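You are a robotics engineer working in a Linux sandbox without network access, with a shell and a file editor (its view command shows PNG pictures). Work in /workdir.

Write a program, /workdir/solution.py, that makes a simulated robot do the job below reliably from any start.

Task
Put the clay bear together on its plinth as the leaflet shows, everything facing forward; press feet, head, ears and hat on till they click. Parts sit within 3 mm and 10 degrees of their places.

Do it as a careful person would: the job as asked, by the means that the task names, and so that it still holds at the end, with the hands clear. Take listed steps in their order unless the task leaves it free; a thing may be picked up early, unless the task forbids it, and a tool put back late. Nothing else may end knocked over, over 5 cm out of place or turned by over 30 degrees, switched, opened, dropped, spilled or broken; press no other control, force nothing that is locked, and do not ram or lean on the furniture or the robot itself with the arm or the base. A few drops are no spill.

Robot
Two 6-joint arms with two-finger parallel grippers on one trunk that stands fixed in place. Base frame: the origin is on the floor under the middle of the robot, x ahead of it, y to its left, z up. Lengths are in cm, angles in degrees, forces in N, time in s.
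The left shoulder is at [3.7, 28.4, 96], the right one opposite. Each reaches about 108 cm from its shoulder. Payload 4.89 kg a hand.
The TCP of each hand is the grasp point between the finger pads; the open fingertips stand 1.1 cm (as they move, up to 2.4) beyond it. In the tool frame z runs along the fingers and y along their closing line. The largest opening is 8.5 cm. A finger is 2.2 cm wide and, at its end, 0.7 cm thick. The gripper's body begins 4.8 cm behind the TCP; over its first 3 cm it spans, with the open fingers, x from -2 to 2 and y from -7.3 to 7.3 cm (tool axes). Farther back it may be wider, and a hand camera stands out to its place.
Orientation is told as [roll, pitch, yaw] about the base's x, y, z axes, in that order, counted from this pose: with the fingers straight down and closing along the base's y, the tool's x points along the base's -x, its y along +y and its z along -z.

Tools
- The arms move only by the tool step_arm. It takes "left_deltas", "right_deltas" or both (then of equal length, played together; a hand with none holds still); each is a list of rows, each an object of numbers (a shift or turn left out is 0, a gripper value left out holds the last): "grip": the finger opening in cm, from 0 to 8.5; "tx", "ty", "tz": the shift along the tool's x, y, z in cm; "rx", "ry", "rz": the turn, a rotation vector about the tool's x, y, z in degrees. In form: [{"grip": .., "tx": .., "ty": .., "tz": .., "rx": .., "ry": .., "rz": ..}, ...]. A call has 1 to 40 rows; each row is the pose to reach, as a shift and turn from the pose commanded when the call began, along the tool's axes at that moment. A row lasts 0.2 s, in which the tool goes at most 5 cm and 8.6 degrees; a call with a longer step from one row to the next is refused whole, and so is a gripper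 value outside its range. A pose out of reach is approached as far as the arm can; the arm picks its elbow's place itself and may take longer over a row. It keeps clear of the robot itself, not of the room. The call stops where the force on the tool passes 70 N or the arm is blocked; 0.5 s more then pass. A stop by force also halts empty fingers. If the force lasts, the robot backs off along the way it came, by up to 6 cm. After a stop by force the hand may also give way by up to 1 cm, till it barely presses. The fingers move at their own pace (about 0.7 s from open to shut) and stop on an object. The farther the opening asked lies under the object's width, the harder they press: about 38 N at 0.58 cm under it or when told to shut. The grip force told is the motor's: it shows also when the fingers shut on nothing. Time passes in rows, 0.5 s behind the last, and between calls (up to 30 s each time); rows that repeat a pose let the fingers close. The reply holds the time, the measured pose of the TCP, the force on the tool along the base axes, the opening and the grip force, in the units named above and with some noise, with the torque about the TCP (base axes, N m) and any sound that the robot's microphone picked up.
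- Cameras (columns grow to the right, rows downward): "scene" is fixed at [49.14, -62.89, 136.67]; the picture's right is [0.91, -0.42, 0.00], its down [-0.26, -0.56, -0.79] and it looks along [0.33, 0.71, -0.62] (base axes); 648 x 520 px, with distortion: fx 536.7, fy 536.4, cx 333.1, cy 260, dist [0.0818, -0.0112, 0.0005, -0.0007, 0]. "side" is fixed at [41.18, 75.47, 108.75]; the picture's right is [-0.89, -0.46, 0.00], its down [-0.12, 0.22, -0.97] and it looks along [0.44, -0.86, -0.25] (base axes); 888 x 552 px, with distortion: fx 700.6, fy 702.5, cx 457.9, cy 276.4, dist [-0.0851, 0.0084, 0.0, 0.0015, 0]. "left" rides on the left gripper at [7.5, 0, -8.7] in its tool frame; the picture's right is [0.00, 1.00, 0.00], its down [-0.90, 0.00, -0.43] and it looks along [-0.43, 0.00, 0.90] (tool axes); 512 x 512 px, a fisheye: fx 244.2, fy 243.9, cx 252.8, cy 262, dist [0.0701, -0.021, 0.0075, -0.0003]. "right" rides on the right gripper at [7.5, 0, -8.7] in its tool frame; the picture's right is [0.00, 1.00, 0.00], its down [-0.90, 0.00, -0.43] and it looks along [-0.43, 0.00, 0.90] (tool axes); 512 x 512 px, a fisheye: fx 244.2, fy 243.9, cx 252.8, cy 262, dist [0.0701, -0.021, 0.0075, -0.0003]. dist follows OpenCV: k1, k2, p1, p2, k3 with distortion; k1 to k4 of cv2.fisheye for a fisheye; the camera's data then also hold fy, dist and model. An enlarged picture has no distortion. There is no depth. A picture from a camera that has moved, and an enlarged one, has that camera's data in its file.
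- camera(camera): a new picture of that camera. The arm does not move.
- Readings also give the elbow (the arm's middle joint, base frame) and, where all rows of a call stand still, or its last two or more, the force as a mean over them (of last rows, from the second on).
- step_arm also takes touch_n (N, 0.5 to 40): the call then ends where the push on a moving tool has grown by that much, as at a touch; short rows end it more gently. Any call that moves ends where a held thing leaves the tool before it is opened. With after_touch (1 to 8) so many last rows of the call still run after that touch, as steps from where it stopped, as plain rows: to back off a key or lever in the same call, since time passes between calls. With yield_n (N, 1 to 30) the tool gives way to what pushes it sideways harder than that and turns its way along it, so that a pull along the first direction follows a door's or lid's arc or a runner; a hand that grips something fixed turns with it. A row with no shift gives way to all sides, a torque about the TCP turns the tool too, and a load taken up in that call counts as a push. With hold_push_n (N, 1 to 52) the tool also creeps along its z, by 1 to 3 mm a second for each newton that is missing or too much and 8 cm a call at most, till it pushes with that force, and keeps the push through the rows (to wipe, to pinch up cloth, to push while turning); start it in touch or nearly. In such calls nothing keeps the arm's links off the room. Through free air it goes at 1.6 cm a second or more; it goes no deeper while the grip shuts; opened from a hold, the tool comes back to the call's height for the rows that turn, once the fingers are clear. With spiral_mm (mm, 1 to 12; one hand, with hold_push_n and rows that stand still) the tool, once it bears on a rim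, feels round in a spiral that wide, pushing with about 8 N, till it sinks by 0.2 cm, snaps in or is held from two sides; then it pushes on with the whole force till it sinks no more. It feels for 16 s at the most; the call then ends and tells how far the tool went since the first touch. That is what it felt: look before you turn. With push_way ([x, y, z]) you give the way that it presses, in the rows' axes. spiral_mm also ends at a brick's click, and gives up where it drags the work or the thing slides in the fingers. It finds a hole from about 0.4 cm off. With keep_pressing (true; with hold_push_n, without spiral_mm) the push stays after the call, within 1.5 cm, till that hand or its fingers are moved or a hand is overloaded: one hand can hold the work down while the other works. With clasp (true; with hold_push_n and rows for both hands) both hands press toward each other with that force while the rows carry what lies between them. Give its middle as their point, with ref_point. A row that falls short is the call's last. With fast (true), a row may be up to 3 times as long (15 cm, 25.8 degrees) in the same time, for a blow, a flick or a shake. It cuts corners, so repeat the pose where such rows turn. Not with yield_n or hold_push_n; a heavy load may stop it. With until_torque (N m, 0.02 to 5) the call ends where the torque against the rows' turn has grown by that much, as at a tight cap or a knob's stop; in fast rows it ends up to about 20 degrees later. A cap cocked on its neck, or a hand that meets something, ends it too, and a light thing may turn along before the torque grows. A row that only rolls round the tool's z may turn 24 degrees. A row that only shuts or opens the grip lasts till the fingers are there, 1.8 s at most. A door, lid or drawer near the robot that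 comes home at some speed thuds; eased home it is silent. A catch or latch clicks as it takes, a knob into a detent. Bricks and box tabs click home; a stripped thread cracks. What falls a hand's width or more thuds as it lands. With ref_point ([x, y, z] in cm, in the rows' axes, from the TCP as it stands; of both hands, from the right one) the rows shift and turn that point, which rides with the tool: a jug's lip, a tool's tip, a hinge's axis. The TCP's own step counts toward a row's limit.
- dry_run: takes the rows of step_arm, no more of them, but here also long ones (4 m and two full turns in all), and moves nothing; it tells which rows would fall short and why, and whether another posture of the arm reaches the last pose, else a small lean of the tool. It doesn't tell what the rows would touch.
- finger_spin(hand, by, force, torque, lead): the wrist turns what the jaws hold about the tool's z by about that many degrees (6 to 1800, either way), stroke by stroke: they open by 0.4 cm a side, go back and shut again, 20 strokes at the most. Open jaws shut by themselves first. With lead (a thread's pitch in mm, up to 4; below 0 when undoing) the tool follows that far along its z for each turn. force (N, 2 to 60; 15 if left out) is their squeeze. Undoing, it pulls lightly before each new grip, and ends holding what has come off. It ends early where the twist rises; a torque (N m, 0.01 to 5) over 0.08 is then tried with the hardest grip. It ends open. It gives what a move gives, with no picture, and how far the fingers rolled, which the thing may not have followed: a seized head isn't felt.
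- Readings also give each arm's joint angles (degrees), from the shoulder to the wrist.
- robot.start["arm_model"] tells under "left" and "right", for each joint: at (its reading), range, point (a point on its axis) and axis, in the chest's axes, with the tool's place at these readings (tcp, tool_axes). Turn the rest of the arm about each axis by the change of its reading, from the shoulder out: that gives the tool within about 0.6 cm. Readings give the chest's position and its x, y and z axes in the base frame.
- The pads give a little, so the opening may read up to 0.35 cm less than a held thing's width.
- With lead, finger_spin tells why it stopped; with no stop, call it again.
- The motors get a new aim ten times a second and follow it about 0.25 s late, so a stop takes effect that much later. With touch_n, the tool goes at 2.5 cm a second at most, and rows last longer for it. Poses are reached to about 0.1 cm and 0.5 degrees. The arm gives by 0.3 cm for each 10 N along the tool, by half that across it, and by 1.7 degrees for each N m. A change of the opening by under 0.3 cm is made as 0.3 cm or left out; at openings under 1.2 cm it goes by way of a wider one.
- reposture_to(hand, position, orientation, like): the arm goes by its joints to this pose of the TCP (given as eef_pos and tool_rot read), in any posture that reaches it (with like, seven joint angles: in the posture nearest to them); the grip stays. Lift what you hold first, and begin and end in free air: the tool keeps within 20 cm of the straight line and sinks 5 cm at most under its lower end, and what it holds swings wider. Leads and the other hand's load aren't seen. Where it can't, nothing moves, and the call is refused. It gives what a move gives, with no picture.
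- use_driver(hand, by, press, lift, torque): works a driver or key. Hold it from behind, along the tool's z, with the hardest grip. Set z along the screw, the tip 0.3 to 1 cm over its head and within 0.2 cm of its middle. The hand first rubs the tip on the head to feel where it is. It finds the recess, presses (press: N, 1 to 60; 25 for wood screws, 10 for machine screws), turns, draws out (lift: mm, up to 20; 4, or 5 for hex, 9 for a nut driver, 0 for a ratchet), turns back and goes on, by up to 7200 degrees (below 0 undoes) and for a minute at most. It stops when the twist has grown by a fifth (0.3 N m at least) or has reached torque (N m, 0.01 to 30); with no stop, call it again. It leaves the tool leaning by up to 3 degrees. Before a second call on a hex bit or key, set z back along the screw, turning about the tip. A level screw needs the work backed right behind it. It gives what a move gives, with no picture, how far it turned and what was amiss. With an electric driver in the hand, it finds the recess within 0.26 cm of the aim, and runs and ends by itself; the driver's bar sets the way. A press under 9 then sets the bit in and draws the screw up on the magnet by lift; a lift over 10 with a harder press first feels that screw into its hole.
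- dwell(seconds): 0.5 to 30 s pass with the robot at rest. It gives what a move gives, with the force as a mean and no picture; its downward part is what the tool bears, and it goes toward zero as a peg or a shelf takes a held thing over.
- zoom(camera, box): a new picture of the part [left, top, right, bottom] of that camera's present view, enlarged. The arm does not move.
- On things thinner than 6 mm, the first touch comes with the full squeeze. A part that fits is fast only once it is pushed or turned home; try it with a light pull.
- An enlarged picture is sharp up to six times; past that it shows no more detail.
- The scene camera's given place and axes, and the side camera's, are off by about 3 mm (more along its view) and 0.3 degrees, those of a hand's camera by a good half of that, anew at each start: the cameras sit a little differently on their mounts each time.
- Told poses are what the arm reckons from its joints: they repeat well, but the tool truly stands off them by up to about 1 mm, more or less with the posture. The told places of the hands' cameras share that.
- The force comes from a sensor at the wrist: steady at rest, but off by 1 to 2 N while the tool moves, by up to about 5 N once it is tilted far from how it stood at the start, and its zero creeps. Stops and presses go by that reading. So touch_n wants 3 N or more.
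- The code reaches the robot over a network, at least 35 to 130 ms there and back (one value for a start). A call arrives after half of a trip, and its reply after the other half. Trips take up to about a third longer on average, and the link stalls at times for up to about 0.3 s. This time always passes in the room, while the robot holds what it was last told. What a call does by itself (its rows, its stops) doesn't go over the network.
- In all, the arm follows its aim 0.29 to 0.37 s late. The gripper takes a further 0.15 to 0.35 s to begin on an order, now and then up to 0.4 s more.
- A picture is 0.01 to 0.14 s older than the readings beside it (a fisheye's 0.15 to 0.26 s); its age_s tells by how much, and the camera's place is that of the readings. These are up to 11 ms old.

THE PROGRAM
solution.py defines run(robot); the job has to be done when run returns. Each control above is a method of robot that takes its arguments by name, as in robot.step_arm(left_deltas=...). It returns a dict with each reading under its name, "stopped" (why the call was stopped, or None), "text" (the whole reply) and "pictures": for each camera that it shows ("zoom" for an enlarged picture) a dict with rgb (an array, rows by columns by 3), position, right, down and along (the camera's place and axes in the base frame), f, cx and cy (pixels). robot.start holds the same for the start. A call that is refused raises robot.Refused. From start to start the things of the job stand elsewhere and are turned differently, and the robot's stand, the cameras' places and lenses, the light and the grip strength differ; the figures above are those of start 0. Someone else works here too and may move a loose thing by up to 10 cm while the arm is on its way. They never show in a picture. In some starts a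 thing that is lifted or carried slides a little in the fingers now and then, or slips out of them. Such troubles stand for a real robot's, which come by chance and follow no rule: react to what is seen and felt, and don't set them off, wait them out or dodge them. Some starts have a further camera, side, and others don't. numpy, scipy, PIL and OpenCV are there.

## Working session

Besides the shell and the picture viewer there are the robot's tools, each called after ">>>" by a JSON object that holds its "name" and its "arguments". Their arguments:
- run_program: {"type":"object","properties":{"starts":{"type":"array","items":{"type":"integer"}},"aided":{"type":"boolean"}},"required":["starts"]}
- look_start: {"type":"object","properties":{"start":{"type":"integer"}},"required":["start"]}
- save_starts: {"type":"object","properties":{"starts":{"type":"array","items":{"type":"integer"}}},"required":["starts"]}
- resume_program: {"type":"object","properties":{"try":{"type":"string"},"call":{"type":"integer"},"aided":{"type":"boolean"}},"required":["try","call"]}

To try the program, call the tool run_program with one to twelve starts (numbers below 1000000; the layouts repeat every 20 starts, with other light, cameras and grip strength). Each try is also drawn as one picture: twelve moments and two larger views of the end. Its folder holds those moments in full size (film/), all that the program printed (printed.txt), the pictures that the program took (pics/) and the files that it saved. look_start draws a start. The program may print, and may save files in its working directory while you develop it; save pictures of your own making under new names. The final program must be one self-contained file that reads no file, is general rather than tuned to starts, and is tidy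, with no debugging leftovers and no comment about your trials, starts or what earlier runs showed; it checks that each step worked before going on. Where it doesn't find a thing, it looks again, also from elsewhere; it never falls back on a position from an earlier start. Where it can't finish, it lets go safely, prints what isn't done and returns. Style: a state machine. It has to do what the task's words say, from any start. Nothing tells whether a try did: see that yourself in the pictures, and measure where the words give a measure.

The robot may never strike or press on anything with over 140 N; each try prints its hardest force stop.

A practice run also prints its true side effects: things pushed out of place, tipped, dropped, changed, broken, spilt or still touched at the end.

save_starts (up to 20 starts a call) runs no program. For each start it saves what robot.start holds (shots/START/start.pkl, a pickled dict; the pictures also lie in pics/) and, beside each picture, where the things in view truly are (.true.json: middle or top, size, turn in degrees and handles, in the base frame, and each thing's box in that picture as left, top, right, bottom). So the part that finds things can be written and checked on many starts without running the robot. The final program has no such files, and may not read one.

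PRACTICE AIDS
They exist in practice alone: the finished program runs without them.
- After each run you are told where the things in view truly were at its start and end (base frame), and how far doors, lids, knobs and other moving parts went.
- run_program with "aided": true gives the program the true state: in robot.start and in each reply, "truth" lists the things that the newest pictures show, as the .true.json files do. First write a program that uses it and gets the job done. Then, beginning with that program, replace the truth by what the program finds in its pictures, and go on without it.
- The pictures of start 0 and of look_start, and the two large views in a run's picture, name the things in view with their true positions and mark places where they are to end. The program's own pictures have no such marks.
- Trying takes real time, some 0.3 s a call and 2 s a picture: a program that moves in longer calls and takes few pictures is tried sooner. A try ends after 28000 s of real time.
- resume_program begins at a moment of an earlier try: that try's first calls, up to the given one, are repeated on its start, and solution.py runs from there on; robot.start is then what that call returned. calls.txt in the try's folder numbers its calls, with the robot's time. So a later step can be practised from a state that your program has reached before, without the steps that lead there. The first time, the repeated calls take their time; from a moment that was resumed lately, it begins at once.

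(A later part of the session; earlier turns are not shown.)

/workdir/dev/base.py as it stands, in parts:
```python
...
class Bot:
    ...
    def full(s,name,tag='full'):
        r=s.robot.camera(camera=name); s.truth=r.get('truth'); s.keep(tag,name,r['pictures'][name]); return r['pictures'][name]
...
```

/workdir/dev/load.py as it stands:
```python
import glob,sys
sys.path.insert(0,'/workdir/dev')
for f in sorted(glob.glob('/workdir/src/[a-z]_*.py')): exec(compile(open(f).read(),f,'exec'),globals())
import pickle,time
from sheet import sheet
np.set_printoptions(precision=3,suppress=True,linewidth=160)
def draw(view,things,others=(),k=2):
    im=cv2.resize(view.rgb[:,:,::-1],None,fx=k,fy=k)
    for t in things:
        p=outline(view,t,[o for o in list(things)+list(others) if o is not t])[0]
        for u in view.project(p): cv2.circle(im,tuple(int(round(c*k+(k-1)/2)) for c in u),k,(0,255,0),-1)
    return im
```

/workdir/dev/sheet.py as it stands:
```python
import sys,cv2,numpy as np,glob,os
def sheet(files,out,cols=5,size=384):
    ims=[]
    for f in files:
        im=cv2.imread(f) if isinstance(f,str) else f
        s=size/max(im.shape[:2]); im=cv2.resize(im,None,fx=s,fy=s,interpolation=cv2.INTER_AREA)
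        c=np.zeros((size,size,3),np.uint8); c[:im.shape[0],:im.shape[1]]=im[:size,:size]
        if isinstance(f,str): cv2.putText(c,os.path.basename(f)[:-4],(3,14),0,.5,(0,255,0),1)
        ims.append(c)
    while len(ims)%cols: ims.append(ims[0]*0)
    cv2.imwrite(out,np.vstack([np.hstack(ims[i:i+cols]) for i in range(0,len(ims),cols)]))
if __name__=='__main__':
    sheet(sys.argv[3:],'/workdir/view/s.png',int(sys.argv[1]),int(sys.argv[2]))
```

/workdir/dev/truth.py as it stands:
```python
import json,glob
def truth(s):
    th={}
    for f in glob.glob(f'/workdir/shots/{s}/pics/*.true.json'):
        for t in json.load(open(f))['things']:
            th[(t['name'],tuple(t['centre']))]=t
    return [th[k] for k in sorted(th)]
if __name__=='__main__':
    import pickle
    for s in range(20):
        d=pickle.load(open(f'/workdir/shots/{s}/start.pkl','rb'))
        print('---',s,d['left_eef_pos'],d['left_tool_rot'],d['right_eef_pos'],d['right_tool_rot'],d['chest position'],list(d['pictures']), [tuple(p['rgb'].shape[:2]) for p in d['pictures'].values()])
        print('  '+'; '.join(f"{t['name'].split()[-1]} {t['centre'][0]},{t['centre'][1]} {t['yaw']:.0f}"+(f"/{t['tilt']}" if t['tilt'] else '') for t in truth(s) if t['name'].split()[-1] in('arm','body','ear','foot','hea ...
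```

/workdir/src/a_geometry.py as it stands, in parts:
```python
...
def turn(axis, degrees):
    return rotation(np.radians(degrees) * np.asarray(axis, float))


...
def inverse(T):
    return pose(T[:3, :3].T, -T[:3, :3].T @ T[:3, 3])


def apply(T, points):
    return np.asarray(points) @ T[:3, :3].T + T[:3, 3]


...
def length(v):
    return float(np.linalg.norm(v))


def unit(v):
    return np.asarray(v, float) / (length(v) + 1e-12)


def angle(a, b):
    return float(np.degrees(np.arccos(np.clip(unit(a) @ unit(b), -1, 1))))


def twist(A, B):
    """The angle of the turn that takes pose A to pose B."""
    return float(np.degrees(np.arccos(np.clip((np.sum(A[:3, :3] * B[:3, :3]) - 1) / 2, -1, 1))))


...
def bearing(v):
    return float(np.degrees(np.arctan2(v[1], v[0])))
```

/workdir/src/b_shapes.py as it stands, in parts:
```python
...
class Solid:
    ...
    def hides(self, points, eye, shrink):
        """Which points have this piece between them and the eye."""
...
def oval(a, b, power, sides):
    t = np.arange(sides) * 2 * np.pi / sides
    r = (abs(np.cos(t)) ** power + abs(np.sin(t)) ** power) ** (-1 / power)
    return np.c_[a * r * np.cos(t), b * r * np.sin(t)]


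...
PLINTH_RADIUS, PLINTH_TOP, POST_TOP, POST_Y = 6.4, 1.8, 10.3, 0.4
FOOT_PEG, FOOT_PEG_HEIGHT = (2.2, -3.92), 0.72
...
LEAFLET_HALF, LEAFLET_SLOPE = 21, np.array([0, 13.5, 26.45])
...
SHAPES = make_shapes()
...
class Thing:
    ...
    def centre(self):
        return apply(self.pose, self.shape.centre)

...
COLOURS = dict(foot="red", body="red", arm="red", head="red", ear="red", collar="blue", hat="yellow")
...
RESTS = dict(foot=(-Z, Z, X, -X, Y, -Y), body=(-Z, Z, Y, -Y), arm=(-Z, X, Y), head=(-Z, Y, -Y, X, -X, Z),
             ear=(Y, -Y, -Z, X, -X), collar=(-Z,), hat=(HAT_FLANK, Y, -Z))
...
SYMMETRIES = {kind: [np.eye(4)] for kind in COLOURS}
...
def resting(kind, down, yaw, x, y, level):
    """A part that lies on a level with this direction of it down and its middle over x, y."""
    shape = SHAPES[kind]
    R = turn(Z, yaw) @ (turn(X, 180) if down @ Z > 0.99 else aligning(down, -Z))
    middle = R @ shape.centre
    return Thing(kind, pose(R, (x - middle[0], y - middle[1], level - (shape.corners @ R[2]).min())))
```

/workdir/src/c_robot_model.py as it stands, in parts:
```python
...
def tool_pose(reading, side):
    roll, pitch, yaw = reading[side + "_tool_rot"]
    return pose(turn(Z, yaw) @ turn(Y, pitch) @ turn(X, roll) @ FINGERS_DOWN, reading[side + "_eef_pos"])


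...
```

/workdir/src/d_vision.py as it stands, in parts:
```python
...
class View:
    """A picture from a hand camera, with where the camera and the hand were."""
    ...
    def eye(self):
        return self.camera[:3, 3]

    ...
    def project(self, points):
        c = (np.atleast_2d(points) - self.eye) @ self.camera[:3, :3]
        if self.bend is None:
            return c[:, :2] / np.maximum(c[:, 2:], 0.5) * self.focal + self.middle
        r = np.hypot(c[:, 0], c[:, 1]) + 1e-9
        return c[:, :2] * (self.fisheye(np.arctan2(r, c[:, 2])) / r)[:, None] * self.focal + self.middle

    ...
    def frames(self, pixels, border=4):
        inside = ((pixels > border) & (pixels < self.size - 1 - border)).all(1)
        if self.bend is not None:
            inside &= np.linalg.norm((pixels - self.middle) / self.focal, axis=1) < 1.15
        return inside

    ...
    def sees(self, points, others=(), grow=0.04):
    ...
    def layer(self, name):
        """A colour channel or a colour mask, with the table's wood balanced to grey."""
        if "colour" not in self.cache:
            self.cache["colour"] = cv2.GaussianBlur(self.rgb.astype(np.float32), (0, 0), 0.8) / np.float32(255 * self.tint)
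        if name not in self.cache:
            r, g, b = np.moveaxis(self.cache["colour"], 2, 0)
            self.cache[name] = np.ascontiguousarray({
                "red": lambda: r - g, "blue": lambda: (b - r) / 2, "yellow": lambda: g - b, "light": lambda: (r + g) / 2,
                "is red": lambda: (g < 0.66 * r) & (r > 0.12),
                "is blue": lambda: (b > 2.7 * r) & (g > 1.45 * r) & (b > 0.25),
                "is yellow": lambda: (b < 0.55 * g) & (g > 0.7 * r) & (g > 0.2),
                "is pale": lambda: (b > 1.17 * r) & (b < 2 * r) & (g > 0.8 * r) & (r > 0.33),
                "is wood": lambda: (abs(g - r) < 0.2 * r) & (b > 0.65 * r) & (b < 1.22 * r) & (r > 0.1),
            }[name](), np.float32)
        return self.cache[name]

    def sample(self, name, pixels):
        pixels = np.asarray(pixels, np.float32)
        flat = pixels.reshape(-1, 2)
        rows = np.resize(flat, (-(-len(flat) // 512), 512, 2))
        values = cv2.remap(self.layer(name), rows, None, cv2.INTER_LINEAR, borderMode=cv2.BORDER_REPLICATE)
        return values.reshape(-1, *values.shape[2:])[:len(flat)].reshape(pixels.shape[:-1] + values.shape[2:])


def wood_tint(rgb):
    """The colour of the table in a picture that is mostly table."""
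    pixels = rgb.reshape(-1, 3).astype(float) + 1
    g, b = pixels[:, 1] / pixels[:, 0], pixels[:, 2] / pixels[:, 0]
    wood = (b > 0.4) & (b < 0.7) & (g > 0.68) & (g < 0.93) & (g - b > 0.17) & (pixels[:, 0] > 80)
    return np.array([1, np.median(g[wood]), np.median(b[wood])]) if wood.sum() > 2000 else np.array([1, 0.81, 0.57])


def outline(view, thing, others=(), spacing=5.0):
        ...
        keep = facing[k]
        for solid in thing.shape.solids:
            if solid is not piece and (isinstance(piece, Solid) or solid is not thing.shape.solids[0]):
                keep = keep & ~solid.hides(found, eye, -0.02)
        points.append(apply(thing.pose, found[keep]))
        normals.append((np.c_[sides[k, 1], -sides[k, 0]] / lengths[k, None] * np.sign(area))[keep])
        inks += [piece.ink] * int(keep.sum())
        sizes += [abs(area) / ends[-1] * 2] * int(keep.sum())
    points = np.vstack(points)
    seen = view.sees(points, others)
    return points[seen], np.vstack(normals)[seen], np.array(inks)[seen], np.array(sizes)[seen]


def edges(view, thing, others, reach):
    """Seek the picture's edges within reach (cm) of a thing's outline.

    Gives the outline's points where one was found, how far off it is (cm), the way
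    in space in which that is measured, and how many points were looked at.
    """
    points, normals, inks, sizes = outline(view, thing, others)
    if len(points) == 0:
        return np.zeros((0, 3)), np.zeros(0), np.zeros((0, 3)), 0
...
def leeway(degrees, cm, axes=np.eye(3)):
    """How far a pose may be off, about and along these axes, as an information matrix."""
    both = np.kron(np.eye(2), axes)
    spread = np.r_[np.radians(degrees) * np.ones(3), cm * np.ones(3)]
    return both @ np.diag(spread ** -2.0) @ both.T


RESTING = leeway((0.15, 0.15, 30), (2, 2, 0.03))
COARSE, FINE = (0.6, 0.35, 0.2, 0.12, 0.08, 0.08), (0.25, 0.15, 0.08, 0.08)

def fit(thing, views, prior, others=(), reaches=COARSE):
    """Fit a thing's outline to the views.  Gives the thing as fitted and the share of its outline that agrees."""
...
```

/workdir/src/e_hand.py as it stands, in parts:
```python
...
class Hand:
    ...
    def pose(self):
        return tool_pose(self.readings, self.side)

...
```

View /workdir/view/s.png

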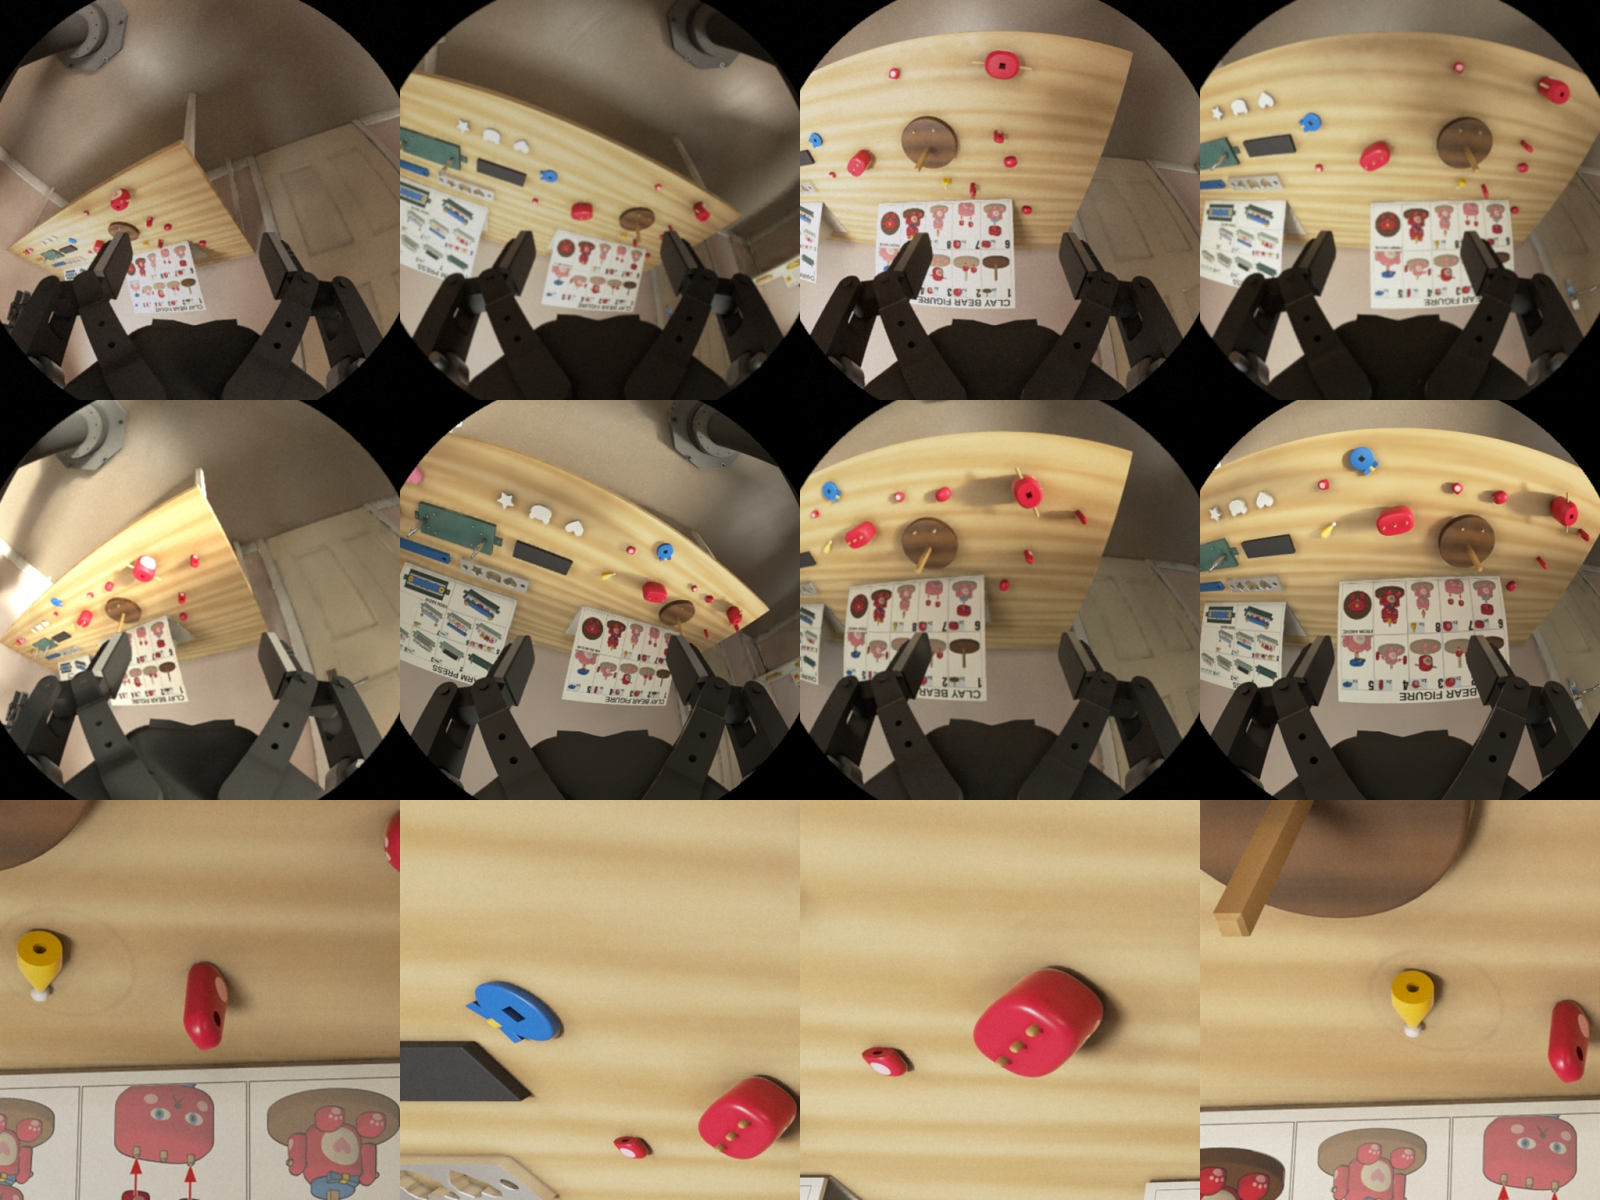

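```bash
cd /workdir && git init -q 2>/dev/null; printf 'runs\nshots\npics\nview\nstart0\n' > .gitignore; git mv -k src/e_hand.py src/h_hand.py 2>/dev/null || true; [ -f src/e_hand.py ] && mv src/e_hand.py src/h_hand.py
python3 - <<'EOF'
p='/workdir/src/d_vision.py'; s=open(p).read()
s=s.replace('''"light": lambda: (r + g) / 2,
''','''"light": lambda: (r + g) / 2,
                "shade": lambda: -np.log(g + 0.02), "pallor": lambda: g / (r + 0.02),
''')
old=s[s.index("    points = np.vstack(points)\n    seen = view.sees"):s.index("def edges(")]
new='''    points, inks = np.vstack(points), np.array(inks)
    seen = view.sees(points, others)
    for other in others:
        back = inverse(other.pose)
        local, beyond = apply(back, points), apply(back, 2 * points - view.eye)
        for solid in other.shape.solids:
            if solid.ink == "red":
                seen &= (inks != "red") | ~solid.hides(local, beyond, -0.03)
    return points[seen], np.vstack(normals)[seen], inks[seen], np.array(sizes)[seen]


'''
s=s.replace(old,new)
open(p,'w').write(s)
EOF
cat > src/e_finding.py <<'EOF'
# ------------------------------------------------------------- finding things

SPOKES = oval(1, 1, 2, 16)
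YAWS = np.arange(0, 360, 5)
SPINS = np.array([turn(Z, yaw) for yaw in YAWS])


def plinth_places(views, levels):
    """Where a dark disc of the plinth's size may lie on lighter wood, the likeliest place first."""
    xs, ys = np.arange(25, 121), np.arange(-70, 71)
    flat = np.stack(np.meshgrid(xs, ys, indexing="ij"), -1).reshape(-1, 2)
    scores = np.zeros((len(levels), len(xs), len(ys)))
    for score, level in zip(scores, levels):
        points = np.c_[flat, np.full(len(flat), level + PLINTH_TOP / 2)]
        for view in views:
            pixels = view.project(points)
            seen = view.sees(points).reshape(score.shape)
            shade, wood, red = (view.sample(name, pixels).reshape(score.shape) for name in ("shade", "is wood", "is red"))
            inside, outside = np.array([shade, seen * np.maximum(wood, red)]), np.array([shade, seen * wood])
            for spoke, gap in itertools.product(SPOKES, (0.8, 1.8)):
                inner = np.roll(inside, -np.rint(spoke * (PLINTH_RADIUS - gap)).astype(int), (1, 2))
                outer = np.roll(outside, -np.rint(spoke * (PLINTH_RADIUS + gap)).astype(int), (1, 2))
                score += inner[1] * outer[1] * np.clip(inner[0] - outer[0] - 0.15, -0.3, 0.3) / (9.6 * len(views))
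    places = []
    while len(places) < 3 and scores.max() > 0.2:
        k, i, j = np.unravel_index(scores.argmax(), scores.shape)
        places.append(np.array([xs[i], ys[j], levels[k]], float))
        scores[:, np.hypot(xs[:, None] - xs[i], ys - ys[j]) < 8] = 0
    return places


def plinth_yaws(plinth, views):
    """The turns of the plinth that put its pegs, or the feet on them, where the pictures show them."""
    pegs = np.array([(s * FOOT_PEG[0], FOOT_PEG[1], PLINTH_TOP + 0.5) for s in (-1, 1)])
    yaws = np.arange(0, 360, 2)
    points = np.vstack([apply(plinth.pose, pegs @ turn(Z, yaw).T) for yaw in yaws])
    score = np.zeros(len(yaws))
    for view in views:
        pixels = view.project(points)
        shade = view.sample("shade", pixels)
        stands_out = np.maximum(np.clip(np.median(shade) - shade, 0, 0.5) * 2, view.sample("is red", pixels))
        score += (stands_out * view.sees(points)).reshape(-1, 2).prod(1)
    score = gaussian_filter1d(score, 1.5, mode="wrap")
    best = []
    while len(best) < 6 and score.max() > 0.02:
        best.append(yaws[score.argmax()])
        score[abs((yaws - best[-1] + 180) % 360 - 180) < 12] = 0
    return best


def find_leaflets(views, level):
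    """The standing leaflets: pale boards whose lower edge lies on the wood."""
    across = np.linspace(-1, 1, 9) * (LEAFLET_HALF - 1)
    slope = unit(LEAFLET_SLOPE)
    board = [x * X + up * slope for x in across for up in (0.8, 2, 8, 14)]
    board += [s * (LEAFLET_HALF - 0.8) * X + up * slope for s in (-1, 1) for up in (1, 3, 5, 7, 9)]
    beside = [x * X - out * Y for x in across for out in (1, 2.5)]
    beside += [s * (LEAFLET_HALF + 1.5) * X + up * slope for s in (-1, 1) for up in (0, 1, 2, 3, 4)]
    probes = np.array(board + beside)
    places = np.array(list(itertools.product(np.arange(50, 125, 1.0), np.arange(-110, 70, 2.0), [level])))
    yaws = np.arange(-120, -59, 5)
    scores = np.zeros((len(yaws), len(places)))
    for view in views:
        ground = view.project(places - 2 * X)
        likely = np.flatnonzero((view.sample("is wood", ground) > 0) & view.frames(ground))
        for score, yaw in zip(scores, yaws):
            points = (places[likely, None] + probes @ turn(Z, yaw).T).reshape(-1, 3)
            pixels = view.project(points)
            seen = view.frames(pixels).reshape(len(likely), -1)
            pale, wood = (view.sample(name, pixels).reshape(seen.shape) * seen for name in ("is pale", "is wood"))
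            on, off = (pale - wood)[:, :len(board)].mean(1), (wood - pale)[:, len(board):].mean(1)
            score[likely] += np.minimum(on, off).clip(0) + 0.3 * (on + off) * (np.minimum(on, off) > 0)
    found = []
    while len(found) < 2 and scores.max() > 0.45:
        k, i = np.unravel_index(scores.argmax(), scores.shape)
        leaflet = Thing("leaflet", pose(turn(Z, yaws[k]), places[i]))
        found.append(fit(leaflet, views, leeway((0.1, 0.1, 3), (1, 1.5, 0.1)), reaches=(1.5, 1, 0.6))[0])
        scores[:, np.linalg.norm(places - places[i], axis=1) < 40] = 0
    return found


def unexplained(view, colour, known):
    """The mask of a colour, without what the known things account for."""
    mask = (view.layer("is " + colour) > 0.5).astype(np.uint8)
    cover = np.zeros_like(mask)
    for thing in known:
        for solid in thing.shape.solids:
            points = thing.shape.skin if thing.kind == "leaflet" else solid.points
            if thing.kind == "leaflet" or solid.ink == colour:
                points = apply(thing.pose, solid.centre + (points - solid.centre) * (1 + 0.3 / solid.radius))
                hull = cv2.convexHull(np.clip(view.project(points), -2e4, 2e4).round().astype(np.int32))
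                cv2.fillConvexPoly(cover, hull, 1)
    return mask * (1 - cv2.dilate(cover, np.ones((3, 3), np.uint8)))


def spots(view, level, known):
    """The coloured patches on the table that no known thing accounts for: colour and place."""
    found = []
    for colour in sorted(set(COLOURS.values())):
        count, labels, stats, middles = cv2.connectedComponentsWithStats(unexplained(view, colour, known))
        for label in range(1, count):
            at = view.ground(middles[label], level + 1)
            scale = view.focal[0] / length(at - view.eye)
            if 0.35 < stats[label, cv2.CC_STAT_AREA] / scale ** 2 < 150 and view.sees(at[None])[0]:
                found.append((colour, at))
    return found


def guesses(view, colour, at, level, known):
    """Parts that would look like the patch of colour at this place, each with its misfit (cm)."""
    size = int(0.25 * view.focal[0] / length(at - view.eye)) | 1
    mask = cv2.morphologyEx(unexplained(view, colour, known), cv2.MORPH_OPEN, np.ones((3, 3), np.uint8))
    labels = cv2.connectedComponents(cv2.dilate(mask, np.ones((size, size), np.uint8)))[1] * mask
    pixels = np.argwhere(labels)[:, ::-1]
    if len(pixels) == 0:
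        return []
    x, y = pixels[np.linalg.norm(pixels - view.project(at), axis=1).argmin()]
    support = (pixels[labels[labels > 0] == labels[y, x]] @ SPOKES.T).max(0)
    middle = support @ SPOKES / 8
    scale = view.focal[0] / ((at - view.eye) @ view.camera[:3, 2])
    found = []
    for kind in (kind for kind in COLOURS if COLOURS[kind] == colour):
        points = np.vstack([s.points[::3] if len(s.points) > 200 else s.points
                            for s in SHAPES[kind].solids if s.ink == colour])
        for down in RESTS[kind]:
            lying = resting(kind, down, 0, 0, 0, level)
            place = view.ground(middle, lying.centre[2])
            spun = apply(lying.pose, points) @ SPINS.transpose(0, 2, 1) + place * (1, 1, 0)
            miss = support - (view.project(spun.reshape(-1, 3)).reshape(len(YAWS), -1, 2) @ SPOKES.T).max(1)
            shifts = miss @ SPOKES / 8
            misfit = np.sqrt(np.mean((miss - shifts @ SPOKES.T) ** 2, 1)) / scale
            for i in np.flatnonzero((misfit <= np.roll(misfit, 1)) & (misfit <= np.roll(misfit, -1))):
                x, y, _ = view.ground(middle + shifts[i], lying.centre[2])
                found.append((misfit[i], resting(kind, down, YAWS[i], x, y, level)))
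    return sorted(found, key=lambda pair: pair[0])


def paint_evidence(thing, views, others):
    """How much of a part's paint shows where it should, less what is missing: a share of all of it."""
    painted = [mark for mark in thing.shape.marks if mark.painted]
    if not painted:
        return 0.0
    points = apply(thing.pose, np.vstack([mark.inside for mark in painted]))
    normals = np.vstack([mark.inside_normals for mark in painted]) @ thing.pose[:3, :3].T
    areas = np.concatenate([mark.areas for mark in painted])
    total = 0.0
    for view in views:
        rays = view.eye - points
        facing = np.clip(np.sum(rays * normals, 1) / np.linalg.norm(rays, axis=1) * 3 - 0.5, 0, 1)
        there = np.clip((view.sample("pallor", view.project(points)) - 0.55) * 8, -1, 1)
        total += np.sum(areas * facing * there * view.sees(points, others)) / areas.sum()
    return float(np.clip(total, -1, 1))


def differs(a, b):
    """Whether two readings of one patch would be gripped or mounted differently."""
    if a.kind != b.kind or length(a.centre - b.centre) > 1:
        return True
    if a.kind == "hat":
        return angle(a.pose[:3, 2], b.pose[:3, 2]) > 25
    return all(twist(a.pose @ same, b.pose) > 25 for same in SYMMETRIES[a.kind])


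def identify(views, colour, at, level, known):
    """The part that best explains the patch of colour at a place, or None."""
    options = []
    for view in views:
        found = guesses(view, colour, at, level, known)
        options += [thing for misfit, thing in found[:14] if misfit < min(found[0][0] + 0.06, 0.3)]
    near = [thing for thing in known if thing.kind != "leaflet" and length(thing.centre - at) < 15]
    rated = []
    for i, thing in enumerate(options):
        if any(other.kind == thing.kind and twist(other.pose, thing.pose) < 8 for other in options[:i]):
            continue
        thing, agreement = fit(thing, views, LYING, near, (0.4, 0.25, 0.15, 0.1))
        usual = angle(thing.pose[2, :3], -RESTS[thing.kind][0]) < 8
        rated.append((agreement + 0.3 * paint_evidence(thing, views, near) + 0.06 * usual, thing))
    if not rated:
        return None
    score, best = max(rated, key=lambda pair: pair[0])
    rival = max([other_score for other_score, other in rated if differs(other, best)], default=0)
    best.sure = score > 0.5 and score - rival > 0.12
    best.note = (round(score, 2), round(rival, 2), len(rated))
    return best if score > 0.35 else None


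EOF
sed -i 's/^COARSE, FINE = /LYING = leeway((1.5, 1.5, 30), (2, 2, 0.1))\nCOARSE, FINE = /' src/d_vision.py
cat > dev/t2.py <<'EOF'
exec(open('/workdir/dev/load.py').read())
from truth import truth
def views_start(s):
    d=pickle.load(open(f'/workdir/shots/{s}/start.pkl','rb'))
    return [View(d['pictures'][k],np.eye(4),tool_pose(d,k),d[k+'_width'],wood_tint(d['pictures'][k]['rgb'])) for k in('left','right')]
def load(path):
    L,T=pickle.load(open(path,'rb')); out=[]
    for tag,side,d in L:
        v=View.__new__(View); v.__dict__.update(d); v.rgb=cv2.imdecode(d['rgb'],1); out.append((tag,side,v))
    return out,T
if __name__=='__main__':
  ims=[]
  for s in range(20):
    V=views_start(s); t=time.time(); P=plinth_places(V,np.arange(56,92,2)); t1=time.time()
    tr={t['name']:t for t in truth(s)}
    Ls=find_leaflets(V,73.5); t2=time.time()
    print(s,[tuple(p) for p in np.array(P).tolist()],tr.get('round plinth',{}).get('centre'),f'{t1-t:.1f} {t2-t1:.1f}',[(l.pose[:2,3].round(1).tolist(),round(bearing(l.pose[:3,0]))) for l in Ls])
    ims.append(cv2.resize(draw(V[1],Ls),(400,400),interpolation=cv2.INTER_AREA))
  cv2.imwrite('/workdir/view/s.png',np.vstack([np.hstack(ims[i:i+4]) for i in (0,4,8)]))
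EOF
python3 dev/t2.py
```

```text
0 [(80.0, -23.0, 72.0), (87.0, -16.0, 58.0), (83.0, 11.0, 74.0)] [81.8, -4.0, 78.7] 0.8 0.6 [([101.0, 0.0], -95), ([89.0, 54.0], -60)]
1 [(67.0, -5.0, 74.0), (77.0, -32.0, 72.0)] [66.8, -4.0, 78.7] 0.8 0.7 [([87.1, 4.5], -86), ([86.2, -75.8], -90)]
2 [(81.0, 1.0, 74.0), (77.0, 9.0, 80.0)] None 0.7 0.6 [([105.0, 6.0], -85)]
3 [(71.0, 1.0, 74.0), (70.0, 9.0, 80.0), (78.0, 7.0, 58.0)] [71.8, 1.0, 78.7] 0.6 0.8 [([85.2, 5.8], -89), ([91.0, -70.0], -90)]
4 [(71.0, -4.0, 74.0)] [71.8, -4.0, 78.7] 0.6 0.5 [([91.8, -2.5], -97), ([91.0, -76.0], -90)]
5 [(81.0, 6.0, 74.0), (93.0, -43.0, 58.0), (86.0, -19.0, 72.0)] [81.8, 6.0, 78.7] 0.6 0.7 [([99.5, -2.0], -86), ([123.0, -50.0], -60)]
6 [(76.0, -4.0, 74.0), (72.0, 4.0, 82.0), (84.0, 4.0, 56.0)] [76.8, -4.0, 78.7] 0.6 0.6 [([97.4, -6.1], -100), ([96.0, -78.0], -85)]
7 [(81.0, 6.0, 74.0), (73.0, -13.0, 72.0), (77.0, 13.0, 82.0)] None 0.6 0.5 [([90.0, 32.0], -85), ([108.0, -14.0], -60)]
8 [(76.0, -9.0, 74.0)] [76.8, -9.0, 78.7] 0.7 1.0 [([95.0, -94.0], -60), ([62.0, -41.5], -95)]
9 [(66.0, 1.0, 74.0)] [66.8, 1.0, 78.7] 0.7 0.7 [([77.7, -8.3], -86), ([86.0, -72.0], -85)]
10 [(71.0, -4.0, 74.0)] [71.8, -4.0, 78.7] 0.6 0.6 [([83.1, -13.3], -86), ([91.2, -75.5], -90)]
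11 [(72.0, 11.0, 74.0), (68.0, 18.0, 80.0), (78.0, 18.0, 64.0)] [71.8, 11.0, 78.7] 0.6 0.6 [([93.0, 5.4], -73), ([91.5, -65.5], -90)]
12 [(71.0, -9.0, 74.0), (54.0, -29.0, 74.0)] [71.8, -9.0, 78.7] 0.6 0.5 [([84.4, -20.2], -85), ([91.1, -80.1], -90)]
13 [(71.0, 6.0, 74.0)] [71.8, 6.0, 78.7] 0.6 0.6 [([91.9, -1.0], -102), ([91.7, -66.1], -89)]
14 [(80.0, -6.0, 76.0), (80.0, 18.0, 74.0), (99.0, 10.0, 56.0)] [81.8, -4.0, 78.7] 0.6 0.5 [([100.0, 0.0], -90), ([101.0, -70.0], -85)]
15 [(72.0, -5.0, 74.0), (55.0, -9.0, 76.0), (93.0, 26.0, 68.0)] [71.8, -4.0, 78.7] 0.6 0.5 [([90.7, -6.6], -85), ([91.0, -74.0], -90)]
16 [(67.0, 6.0, 74.0), (74.0, 18.0, 56.0), (71.0, -21.0, 72.0)] [66.8, 6.0, 78.7] 0.6 0.6 [([86.4, -0.4], -85), ([86.0, -64.3], -90)]
17 [(76.0, 2.0, 74.0), (96.0, 8.0, 56.0), (94.0, 28.0, 64.0)] [76.8, 1.0, 78.7] 0.7 0.7 [([94.0, -82.0], -60), ([85.7, 4.6], -107)]
18 [(82.0, -3.0, 72.0), (83.0, 65.0, 58.0), (92.0, 15.0, 72.0)] None 0.6 0.8 [([100.5, -9.8], -88), ([101.0, -72.0], -90)]
19 [(76.0, -4.0, 74.0), (85.0, -6.0, 62.0), (58.0, -36.0, 74.0)] [76.8, -4.0, 78.7] 0.6 0.5 [([96.0, -74.0], -90), ([97.7, -14.3], -78)]
```

View /workdir/view/s.png

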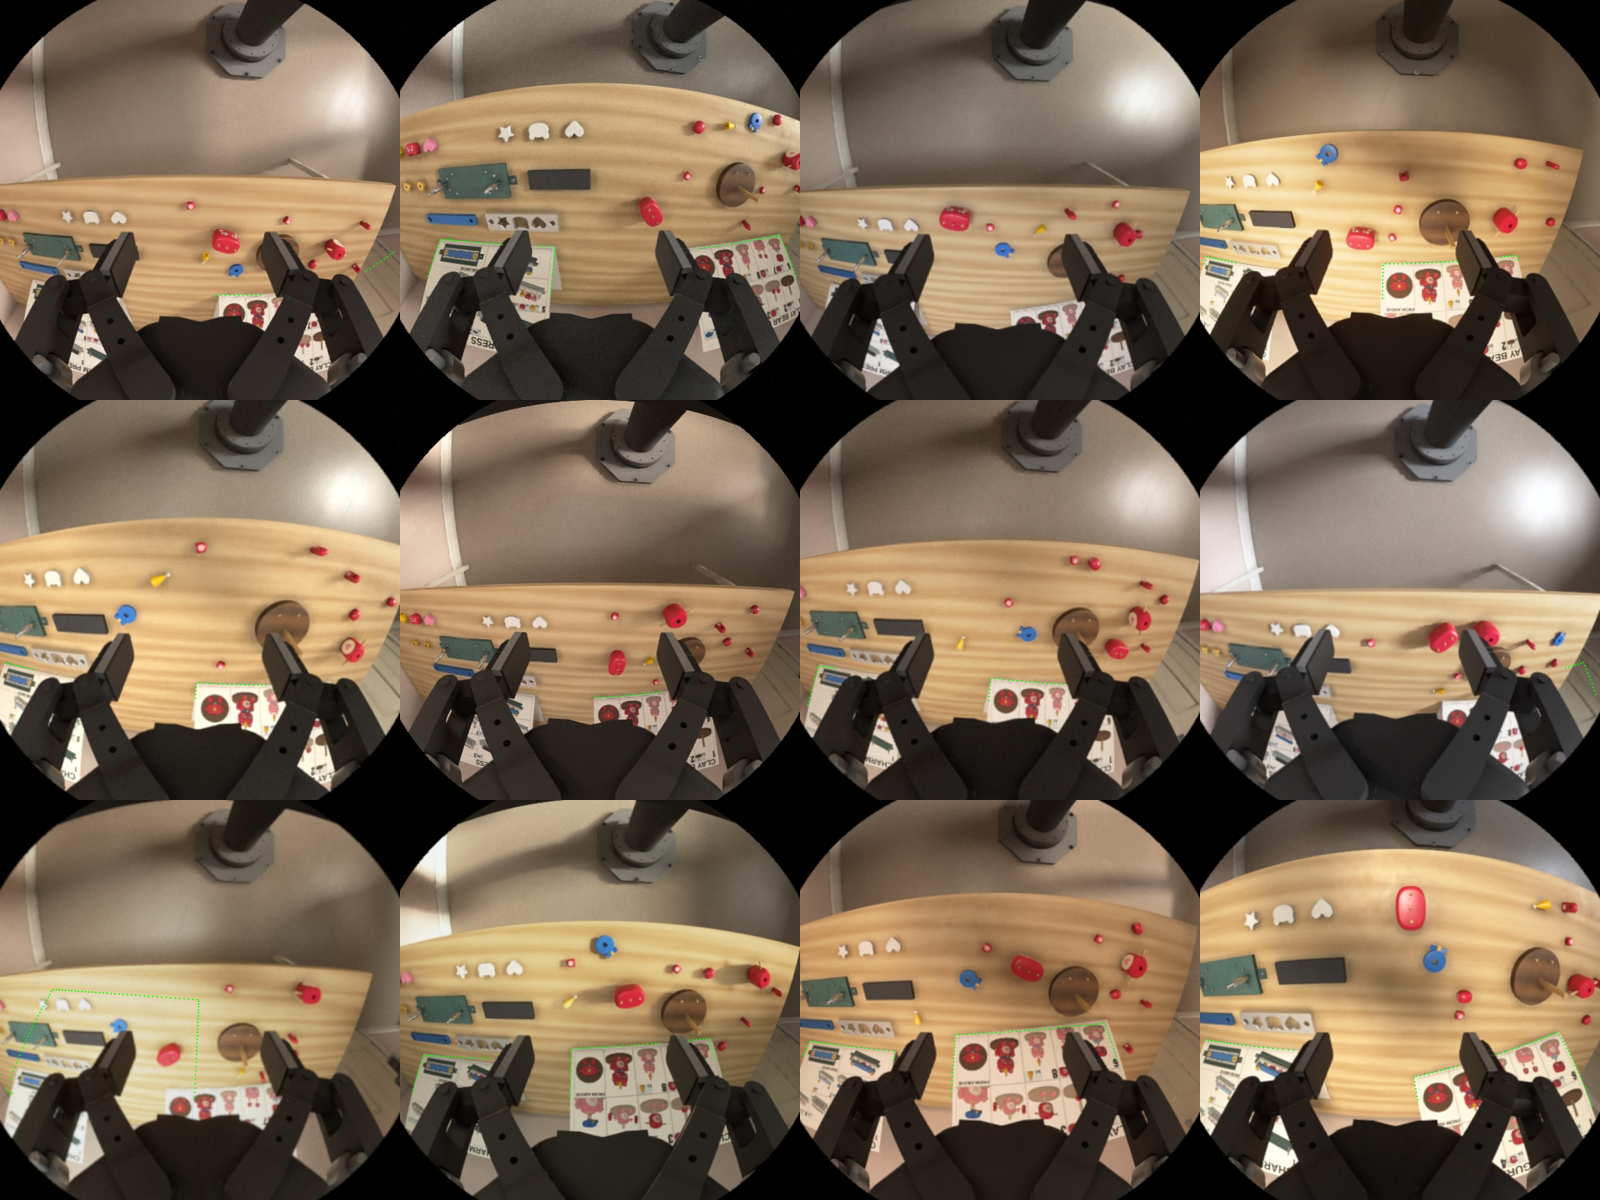

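```bash
cd /workdir && python3 - <<'EOF'
p='/workdir/src/e_finding.py'; s=open(p).read()
old=s[s.index("def paint_evidence"):s.index("def differs")]
new='''def paint_evidence(thing, view, others):
    """How much of a part's paint shows where it should, less what is missing: a share of all of it."""
    painted = [mark for mark in thing.shape.marks if mark.painted]
    if not painted:
        return 0.0
    points = apply(thing.pose, np.vstack([mark.inside for mark in painted]))
    normals = np.vstack([mark.inside_normals for mark in painted]) @ thing.pose[:3, :3].T
    areas = np.concatenate([mark.areas for mark in painted])
    rays = view.eye - points
    facing = np.clip(np.sum(rays * normals, 1) / np.linalg.norm(rays, axis=1) * 3 - 0.5, 0, 1)
    there = np.clip((view.sample("pallor", view.project(points)) - 0.55) * 8, -1, 1)
    return float(np.sum(areas * facing * there * view.sees(points, others)) / areas.sum())


'''
s=s.replace(old,new)
old=s[s.index("        thing, agreement = fit(thing, views, LYING"):s.index("    if not rated:")]
new='''        fits = [fit(thing, [view], LYING, near, (0.4, 0.25, 0.15, 0.1)) for view in views]
        paint = sum(paint_evidence(fitted, view, near) for (fitted, _), view in zip(fits, views))
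        agreements = sorted(agreement for _, agreement in fits)[-2:]
        usual = angle(thing.pose[2, :3], -RESTS[thing.kind][0]) < 8
        rated.append((np.mean(agreements) + 0.3 * np.clip(paint, -1, 1) + 0.06 * usual,
                      max(fits, key=lambda pair: pair[1])[0]))
'''
s=s.replace(old,new)
open(p,'w').write(s)
EOF
cat > dev/t3.py <<'EOF'
__name__='x'
exec(open('/workdir/dev/t2.py').read())
def true_thing(t):
    k=t['name'].split()[-1]
    if k=='ear': R=turn(Z,t['yaw']+180)@turn(X,-90)
    else: R=turn(Z,t['yaw']+90)
    return Thing(k,pose(R,np.array(t['centre'])-R@SHAPES[k].centre))
for s in (3,4,6,8,9):
    L,T=load(f'/workdir/runs/007_start{s}/data.pkl'); T=[true_thing(t) for t in T if t['name'].split()[-1] in COLOURS]
    W=[v for tag,side,v in L if tag=='survey']; ZV=[(side,v) for tag,side,v in L if tag=='zoom']
    P=plinth_places(W,np.arange(56,92,2)); pl=Thing('plinth',pose(turn(Z,-90),P[0])); pl,a=fit(pl,W,leeway((.1,.1,.1),2),reaches=(1.5,1,.5,.3))
    Ls=find_leaflets(W,pl.pose[2,3]); print('start',s,pl.pose[:3,3],plinth_yaws(pl,W),[(l.pose[:2,3].round(1).tolist(),round(bearing(l.pose[:3,0]))) for l in Ls])
    known=[pl]+Ls; level=73.5
    for w in W:
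        todo=spots(w,level,known)
        for colour,at in todo:
            if length(at-pl.pose[:3,3])>60: continue
            V=[]
            for sd in('left','right'):
                c=[v for side,v in ZV if side==sd and v.frames(v.project(at),40)[0]]
                if c: V.append(min(c,key=lambda v:length(v.project(at)[0]-256)))
            t=time.time(); th=identify(V,colour,at,level,known) if V else None; dt=time.time()-t
            if th is None: print('   none',colour,at,len(V)); continue
            tt=min(T,key=lambda q:length(q.centre-th.centre)); known.append(th)
            print('  ',th.kind,th.sure,th.note,len(V),f'{dt:.1f}s','OK' if not differs(th,tt) else 'WRONG '+tt.kind,(th.centre-tt.centre).round(2),round(min(twist(th.pose@S,tt.pose) for S in SYMMETRIES[th.kind])))
EOF
python3 dev/t3.py
```

```text
start 3 [72.123  0.97  72.843] [np.int64(0), np.int64(178), np.int64(92), np.int64(190)] [([85.8, 5.5], -88), ([91.8, -70.8], -91)]
   none blue [ 54.676 -25.194  74.5  ] 2
   none red [55.774 18.986 74.5  ] 2
   arm False (np.float64(0.41), np.float64(0.26), 6) 2 0.1s WRONG arm [ 0.19  0.39 -0.15] 88
   arm True (np.float64(0.59), np.float64(0.16), 11) 2 0.1s WRONG arm [ 0.22 -0.06 -0.15] 89
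   body True (np.float64(0.58), np.float64(0.33), 15) 2 0.3s WRONG body [ 0.28  0.33 -0.12] 89
   ear True (np.float64(0.86), np.float64(0.64), 16) 2 0.2s OK [ 0.12 -0.1  -0.23] 1
   foot False (np.float64(0.42), np.float64(0.22), 10) 2 0.1s WRONG foot [ 0.46  0.58 -0.35] 91
   head True (np.float64(1.07), np.float64(0.76), 4) 2 0.2s WRONG head [ 0.22 -0.13 -0.31] 90
   ear True (np.float64(0.94), np.float64(0.6), 17) 2 0.3s OK [ 0.41  0.28 -0.14] 4
   hat True (np.float64(0.62), 0, 1) 2 0.0s WRONG hat [-0.02 -0.03  0.  ] 108
   none blue [ 55.047 -26.658  74.5  ] 2
   none red [55.766 18.251 74.5  ] 2
start 4 [71.366 -4.148 73.742] [np.int64(0), np.int64(182), np.int64(264)] [([91.7, 6.0], -95), ([91.9, -75.1], -87)]
   collar True (np.float64(0.71), 0, 1) 2 0.0s WRONG collar [ 0.02 -0.24 -0.24] 90
   arm True (np.float64(0.76), 0, 2) 2 0.1s WRONG arm [-0.33 -0.13 -0.2 ] 88
   arm True (np.float64(0.89), 0, 2) 2 0.1s WRONG arm [-0.29 -0.06 -0.07] 89
   ear True (np.float64(0.91), np.float64(0.38), 6) 2 0.1s OK [-0.11 -0.01  0.01] 1
   foot True (np.float64(0.82), np.float64(0.36), 8) 2 0.1s WRONG foot [-0.07  0.17 -0.3 ] 91
   foot False (np.float64(0.52), np.float64(0.51), 19) 2 0.3s WRONG foot [-0.17 -0.03 -0.15] 91
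   body True (np.float64(0.83), np.float64(0.47), 4) 2 0.1s WRONG body [-0.22 -0.09  0.03] 90
   ear True (np.float64(0.92), np.float64(0.63), 16) 2 0.2s OK [0.09 0.06 0.  ] 1
   head True (np.float64(1.11), np.float64(0.86), 4) 2 0.2s WRONG head [-0.08  0.06  0.26] 90
   none red [ 98.042 -23.235  74.5  ] 0
   hat True (np.float64(0.65), 0, 2) 2 0.0s WRONG hat [-0.08 -0.19 -0.11] 108
   none red [ 98.651 -18.564  74.5  ] 0
start 6 [76.677 -4.371 73.672] [np.int64(0), np.int64(182), np.int64(264)] [([97.5, -6.0], -100), ([96.5, -75.3], -90)]
   collar True (np.float64(0.77), np.float64(0.06), 2) 2 0.0s WRONG collar [ 0.29 -0.57 -0.19] 91
   foot True (np.float64(0.71), np.float64(0.34), 8) 2 0.1s WRONG foot [ 0.06 -0.49 -0.29] 89
   ear True (np.float64(1.03), np.float64(0.73), 8) 2 0.1s OK [ 0.11 -0.46 -0.15] 0
   arm True (np.float64(0.55), np.float64(0.18), 16) 2 0.2s WRONG arm [ 0.09 -0.32 -0.2 ] 89
   foot True (np.float64(0.63), np.float64(0.3), 8) 2 0.1s WRONG foot [ 0.18 -0.33 -0.16] 91
   body True (np.float64(0.88), np.float64(0.66), 4) 2 0.2s WRONG body [ 0.2  -0.42 -0.16] 90
   ear True (np.float64(1.06), np.float64(0.7), 10) 2 0.2s OK [ 0.09 -0.14 -0.21] 2
   head True (np.float64(0.88), np.float64(0.43), 4) 2 0.2s WRONG head [ 0.19 -0.39 -0.06] 90
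   arm True (np.float64(0.96), 0, 2) 2 0.1s WRONG arm [ 0.26 -0.32 -0.21] 89
   hat True (np.float64(0.66), 0, 2) 2 0.0s WRONG hat [ 0.22 -0.26 -0.3 ] 108
start 8 [76.816 -9.125 73.689] [np.int64(0), np.int64(180), np.int64(88)] [([96.1, -10.8], -87), ([96.1, -79.8], -90)]
   collar True (np.float64(0.58), np.float64(0.06), 4) 2 0.1s WRONG collar [ 0.39 -0.1  -0.57] 91
   body False (np.float64(0.54), np.float64(0.43), 8) 2 0.2s WRONG body [ 0.18 -0.1  -0.08] 89
   ear True (np.float64(1.01), np.float64(0.58), 2) 2 0.1s OK [ 0.17 -0.26 -0.26] 2
   arm True (np.float64(0.63), np.float64(0.35), 4) 2 0.1s WRONG arm [ 0.26 -0.1  -0.21] 90
   head True (np.float64(0.77), np.float64(0.58), 8) 2 0.2s WRONG head [ 0.37  0.11 -0.25] 90
   foot True (np.float64(0.84), np.float64(0.5), 21) 2 0.3s WRONG foot [ 0.33 -0.01 -0.16] 89
   ear False (np.float64(0.76), np.float64(0.71), 17) 2 0.2s OK [ 0.31 -0.48 -0.03] 3
   arm True (np.float64(0.69), np.float64(0.38), 8) 2 0.1s WRONG arm [ 0.24  0.24 -0.13] 88
   foot True (np.float64(0.63), np.float64(0.31), 8) 2 0.1s WRONG foot [ 0.41  0.04 -0.12] 93
   hat True (np.float64(0.65), 0, 1) 2 0.0s WRONG hat [0.13 0.1  0.04] 102
start 9 [66.265  1.11  74.285] [np.int64(358), np.int64(10), np.int64(32), np.int64(338)] [([77.1, -8.2], -86), ([113.3, 19.8], -93)]
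   none blue [ 50.203 -20.123  74.5  ] 2
   body False (np.float64(0.46), np.float64(0.33), 6) 2 0.2s WRONG body [ 0.03 -0.22 -0.13] 90
   foot False (np.float64(0.52), np.float64(0.42), 8) 2 0.2s WRONG foot [ 0.21 -0.43 -0.41] 91
   ear False (np.float64(0.61), np.float64(0.53), 7) 2 0.1s OK [ 0.07 -0.38 -0.1 ] 1
   ear True (np.float64(1.0), np.float64(0.61), 14) 2 0.1s OK [-0.31  0.26  0.15] 2
   arm False (np.float64(0.48), 0, 2) 2 0.1s WRONG arm [-0.05 -0.15 -0.02] 90
   head True (np.float64(0.82), np.float64(0.64), 4) 2 0.2s WRONG head [ 0.13 -0.31  0.09] 90
   arm True (np.float64(0.53), 0, 2) 2 0.1s WRONG arm [ 0.19 -0.09 -0.18] 89
   foot False (np.float64(0.4), np.float64(0.32), 18) 2 0.2s WRONG foot [ 0.29 -0.14 -0.17] 89
   none blue [ 49.833 -19.93   74.5  ] 2
   none red [54.251 -2.275 74.5  ] 2
   none red [55.114  7.541 74.5  ] 2
   none red [54.672 28.521 74.5  ] 2
   none red [ 61.864 -10.759  74.5  ] 2
   none red [60.176 37.889 74.5  ] 2
   arm True (np.float64(0.53), np.float64(0.06), 4) 2 0.1s WRONG arm [-0.11  0.93  0.06] 89
   none red [78.466 19.631 74.5  ] 2
   none yellow [ 63.37  -29.647  74.5  ] 2
```

```bash
cd /workdir && sed -i "s/else: R=turn(Z,t\['yaw'\]+90)/else: R=turn(Z,t['yaw'])/" dev/t3.py && cat > dev/t4.py <<'EOF'
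__name__='x'
exec(open('/workdir/dev/t2.py').read())
ims=[]
for s,colour,at in((3,'blue',(54.7,-26,74.5)),(3,'red',(55.7,18.8,74.5)),(9,'blue',(50.2,-20,74.5)),(9,'red',(79,18,74.5)),(9,'red',(55.8,5.9,74.5)),(9,'yellow',(63.4,-29,74.5))):
    at=np.array(at); L,T=load(f'/workdir/runs/007_start{s}/data.pkl'); ZV=[(side,v) for tag,side,v in L if tag=='zoom']
    for sd in('left','right'):
        c=[v for side,v in ZV if side==sd and v.frames(v.project(at),40)[0]]; v=min(c,key=lambda v:length(v.project(at)[0]-256))
        g=guesses(v,colour,at,73.5,[]); th,a=fit(g[0][1],[v],LYING,(),(.4,.25,.15,.1)); print(s,colour,sd,v.tint,round(g[0][0],3),th.kind,round(a,2),v.focal[0]/((at-v.eye)@v.camera[:3,2]))
        im=draw(v,[th],k=1); m=v.layer('is '+colour)>0; cs=cv2.findContours(m.astype(np.uint8),cv2.RETR_LIST,cv2.CHAIN_APPROX_NONE)[0]
        u=v.project(at)[0].astype(int).clip(130,380); im2=v.rgb[:,:,::-1].copy(); cv2.drawContours(im2,cs,-1,(255,255,255),1)
        ims+=[cv2.resize(i[u[1]-130:u[1]+130,u[0]-130:u[0]+130],(260,260)) for i in(im,im2)]
cv2.imwrite('/workdir/view/s.png',np.vstack([np.hstack(ims[i:i+6]) for i in range(0,24,6)]))
EOF
python3 dev/t4.py
```

```text
3 blue left [1.    0.829 0.612] 0.315 collar 0.23 11.408130908705676
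3 blue right [1.    0.819 0.612] 0.136 collar 0.34 25.950632004940285
3 red left [1.    0.829 0.612] 0.046 foot 0.28 30.502114619128243
3 red right [1.    0.819 0.612] 0.065 foot 0.28 11.044326452959849
9 blue left [1.    0.851 0.581] 0.184 collar 0.56 10.327592452675816
9 blue right [1.    0.845 0.576] 0.035 collar 0.47 28.997258880110895
9 red left [1.    0.851 0.581] 0.025 foot 0.39 29.48464732106835
9 red right [1.    0.845 0.576] 0.029 foot 0.58 21.500819951908262
9 red left [1.    0.851 0.581] 0.038 foot 0.3 30.00268918329278
9 red right [1.    0.845 0.576] 0.048 foot 0.73 26.30232915633235
9 yellow left [1.    0.851 0.581] 0.911 hat 0.0 16.6740151610716
9 yellow right [1.    0.845 0.576] 0.349 hat 0.54 30.24539146143595
```

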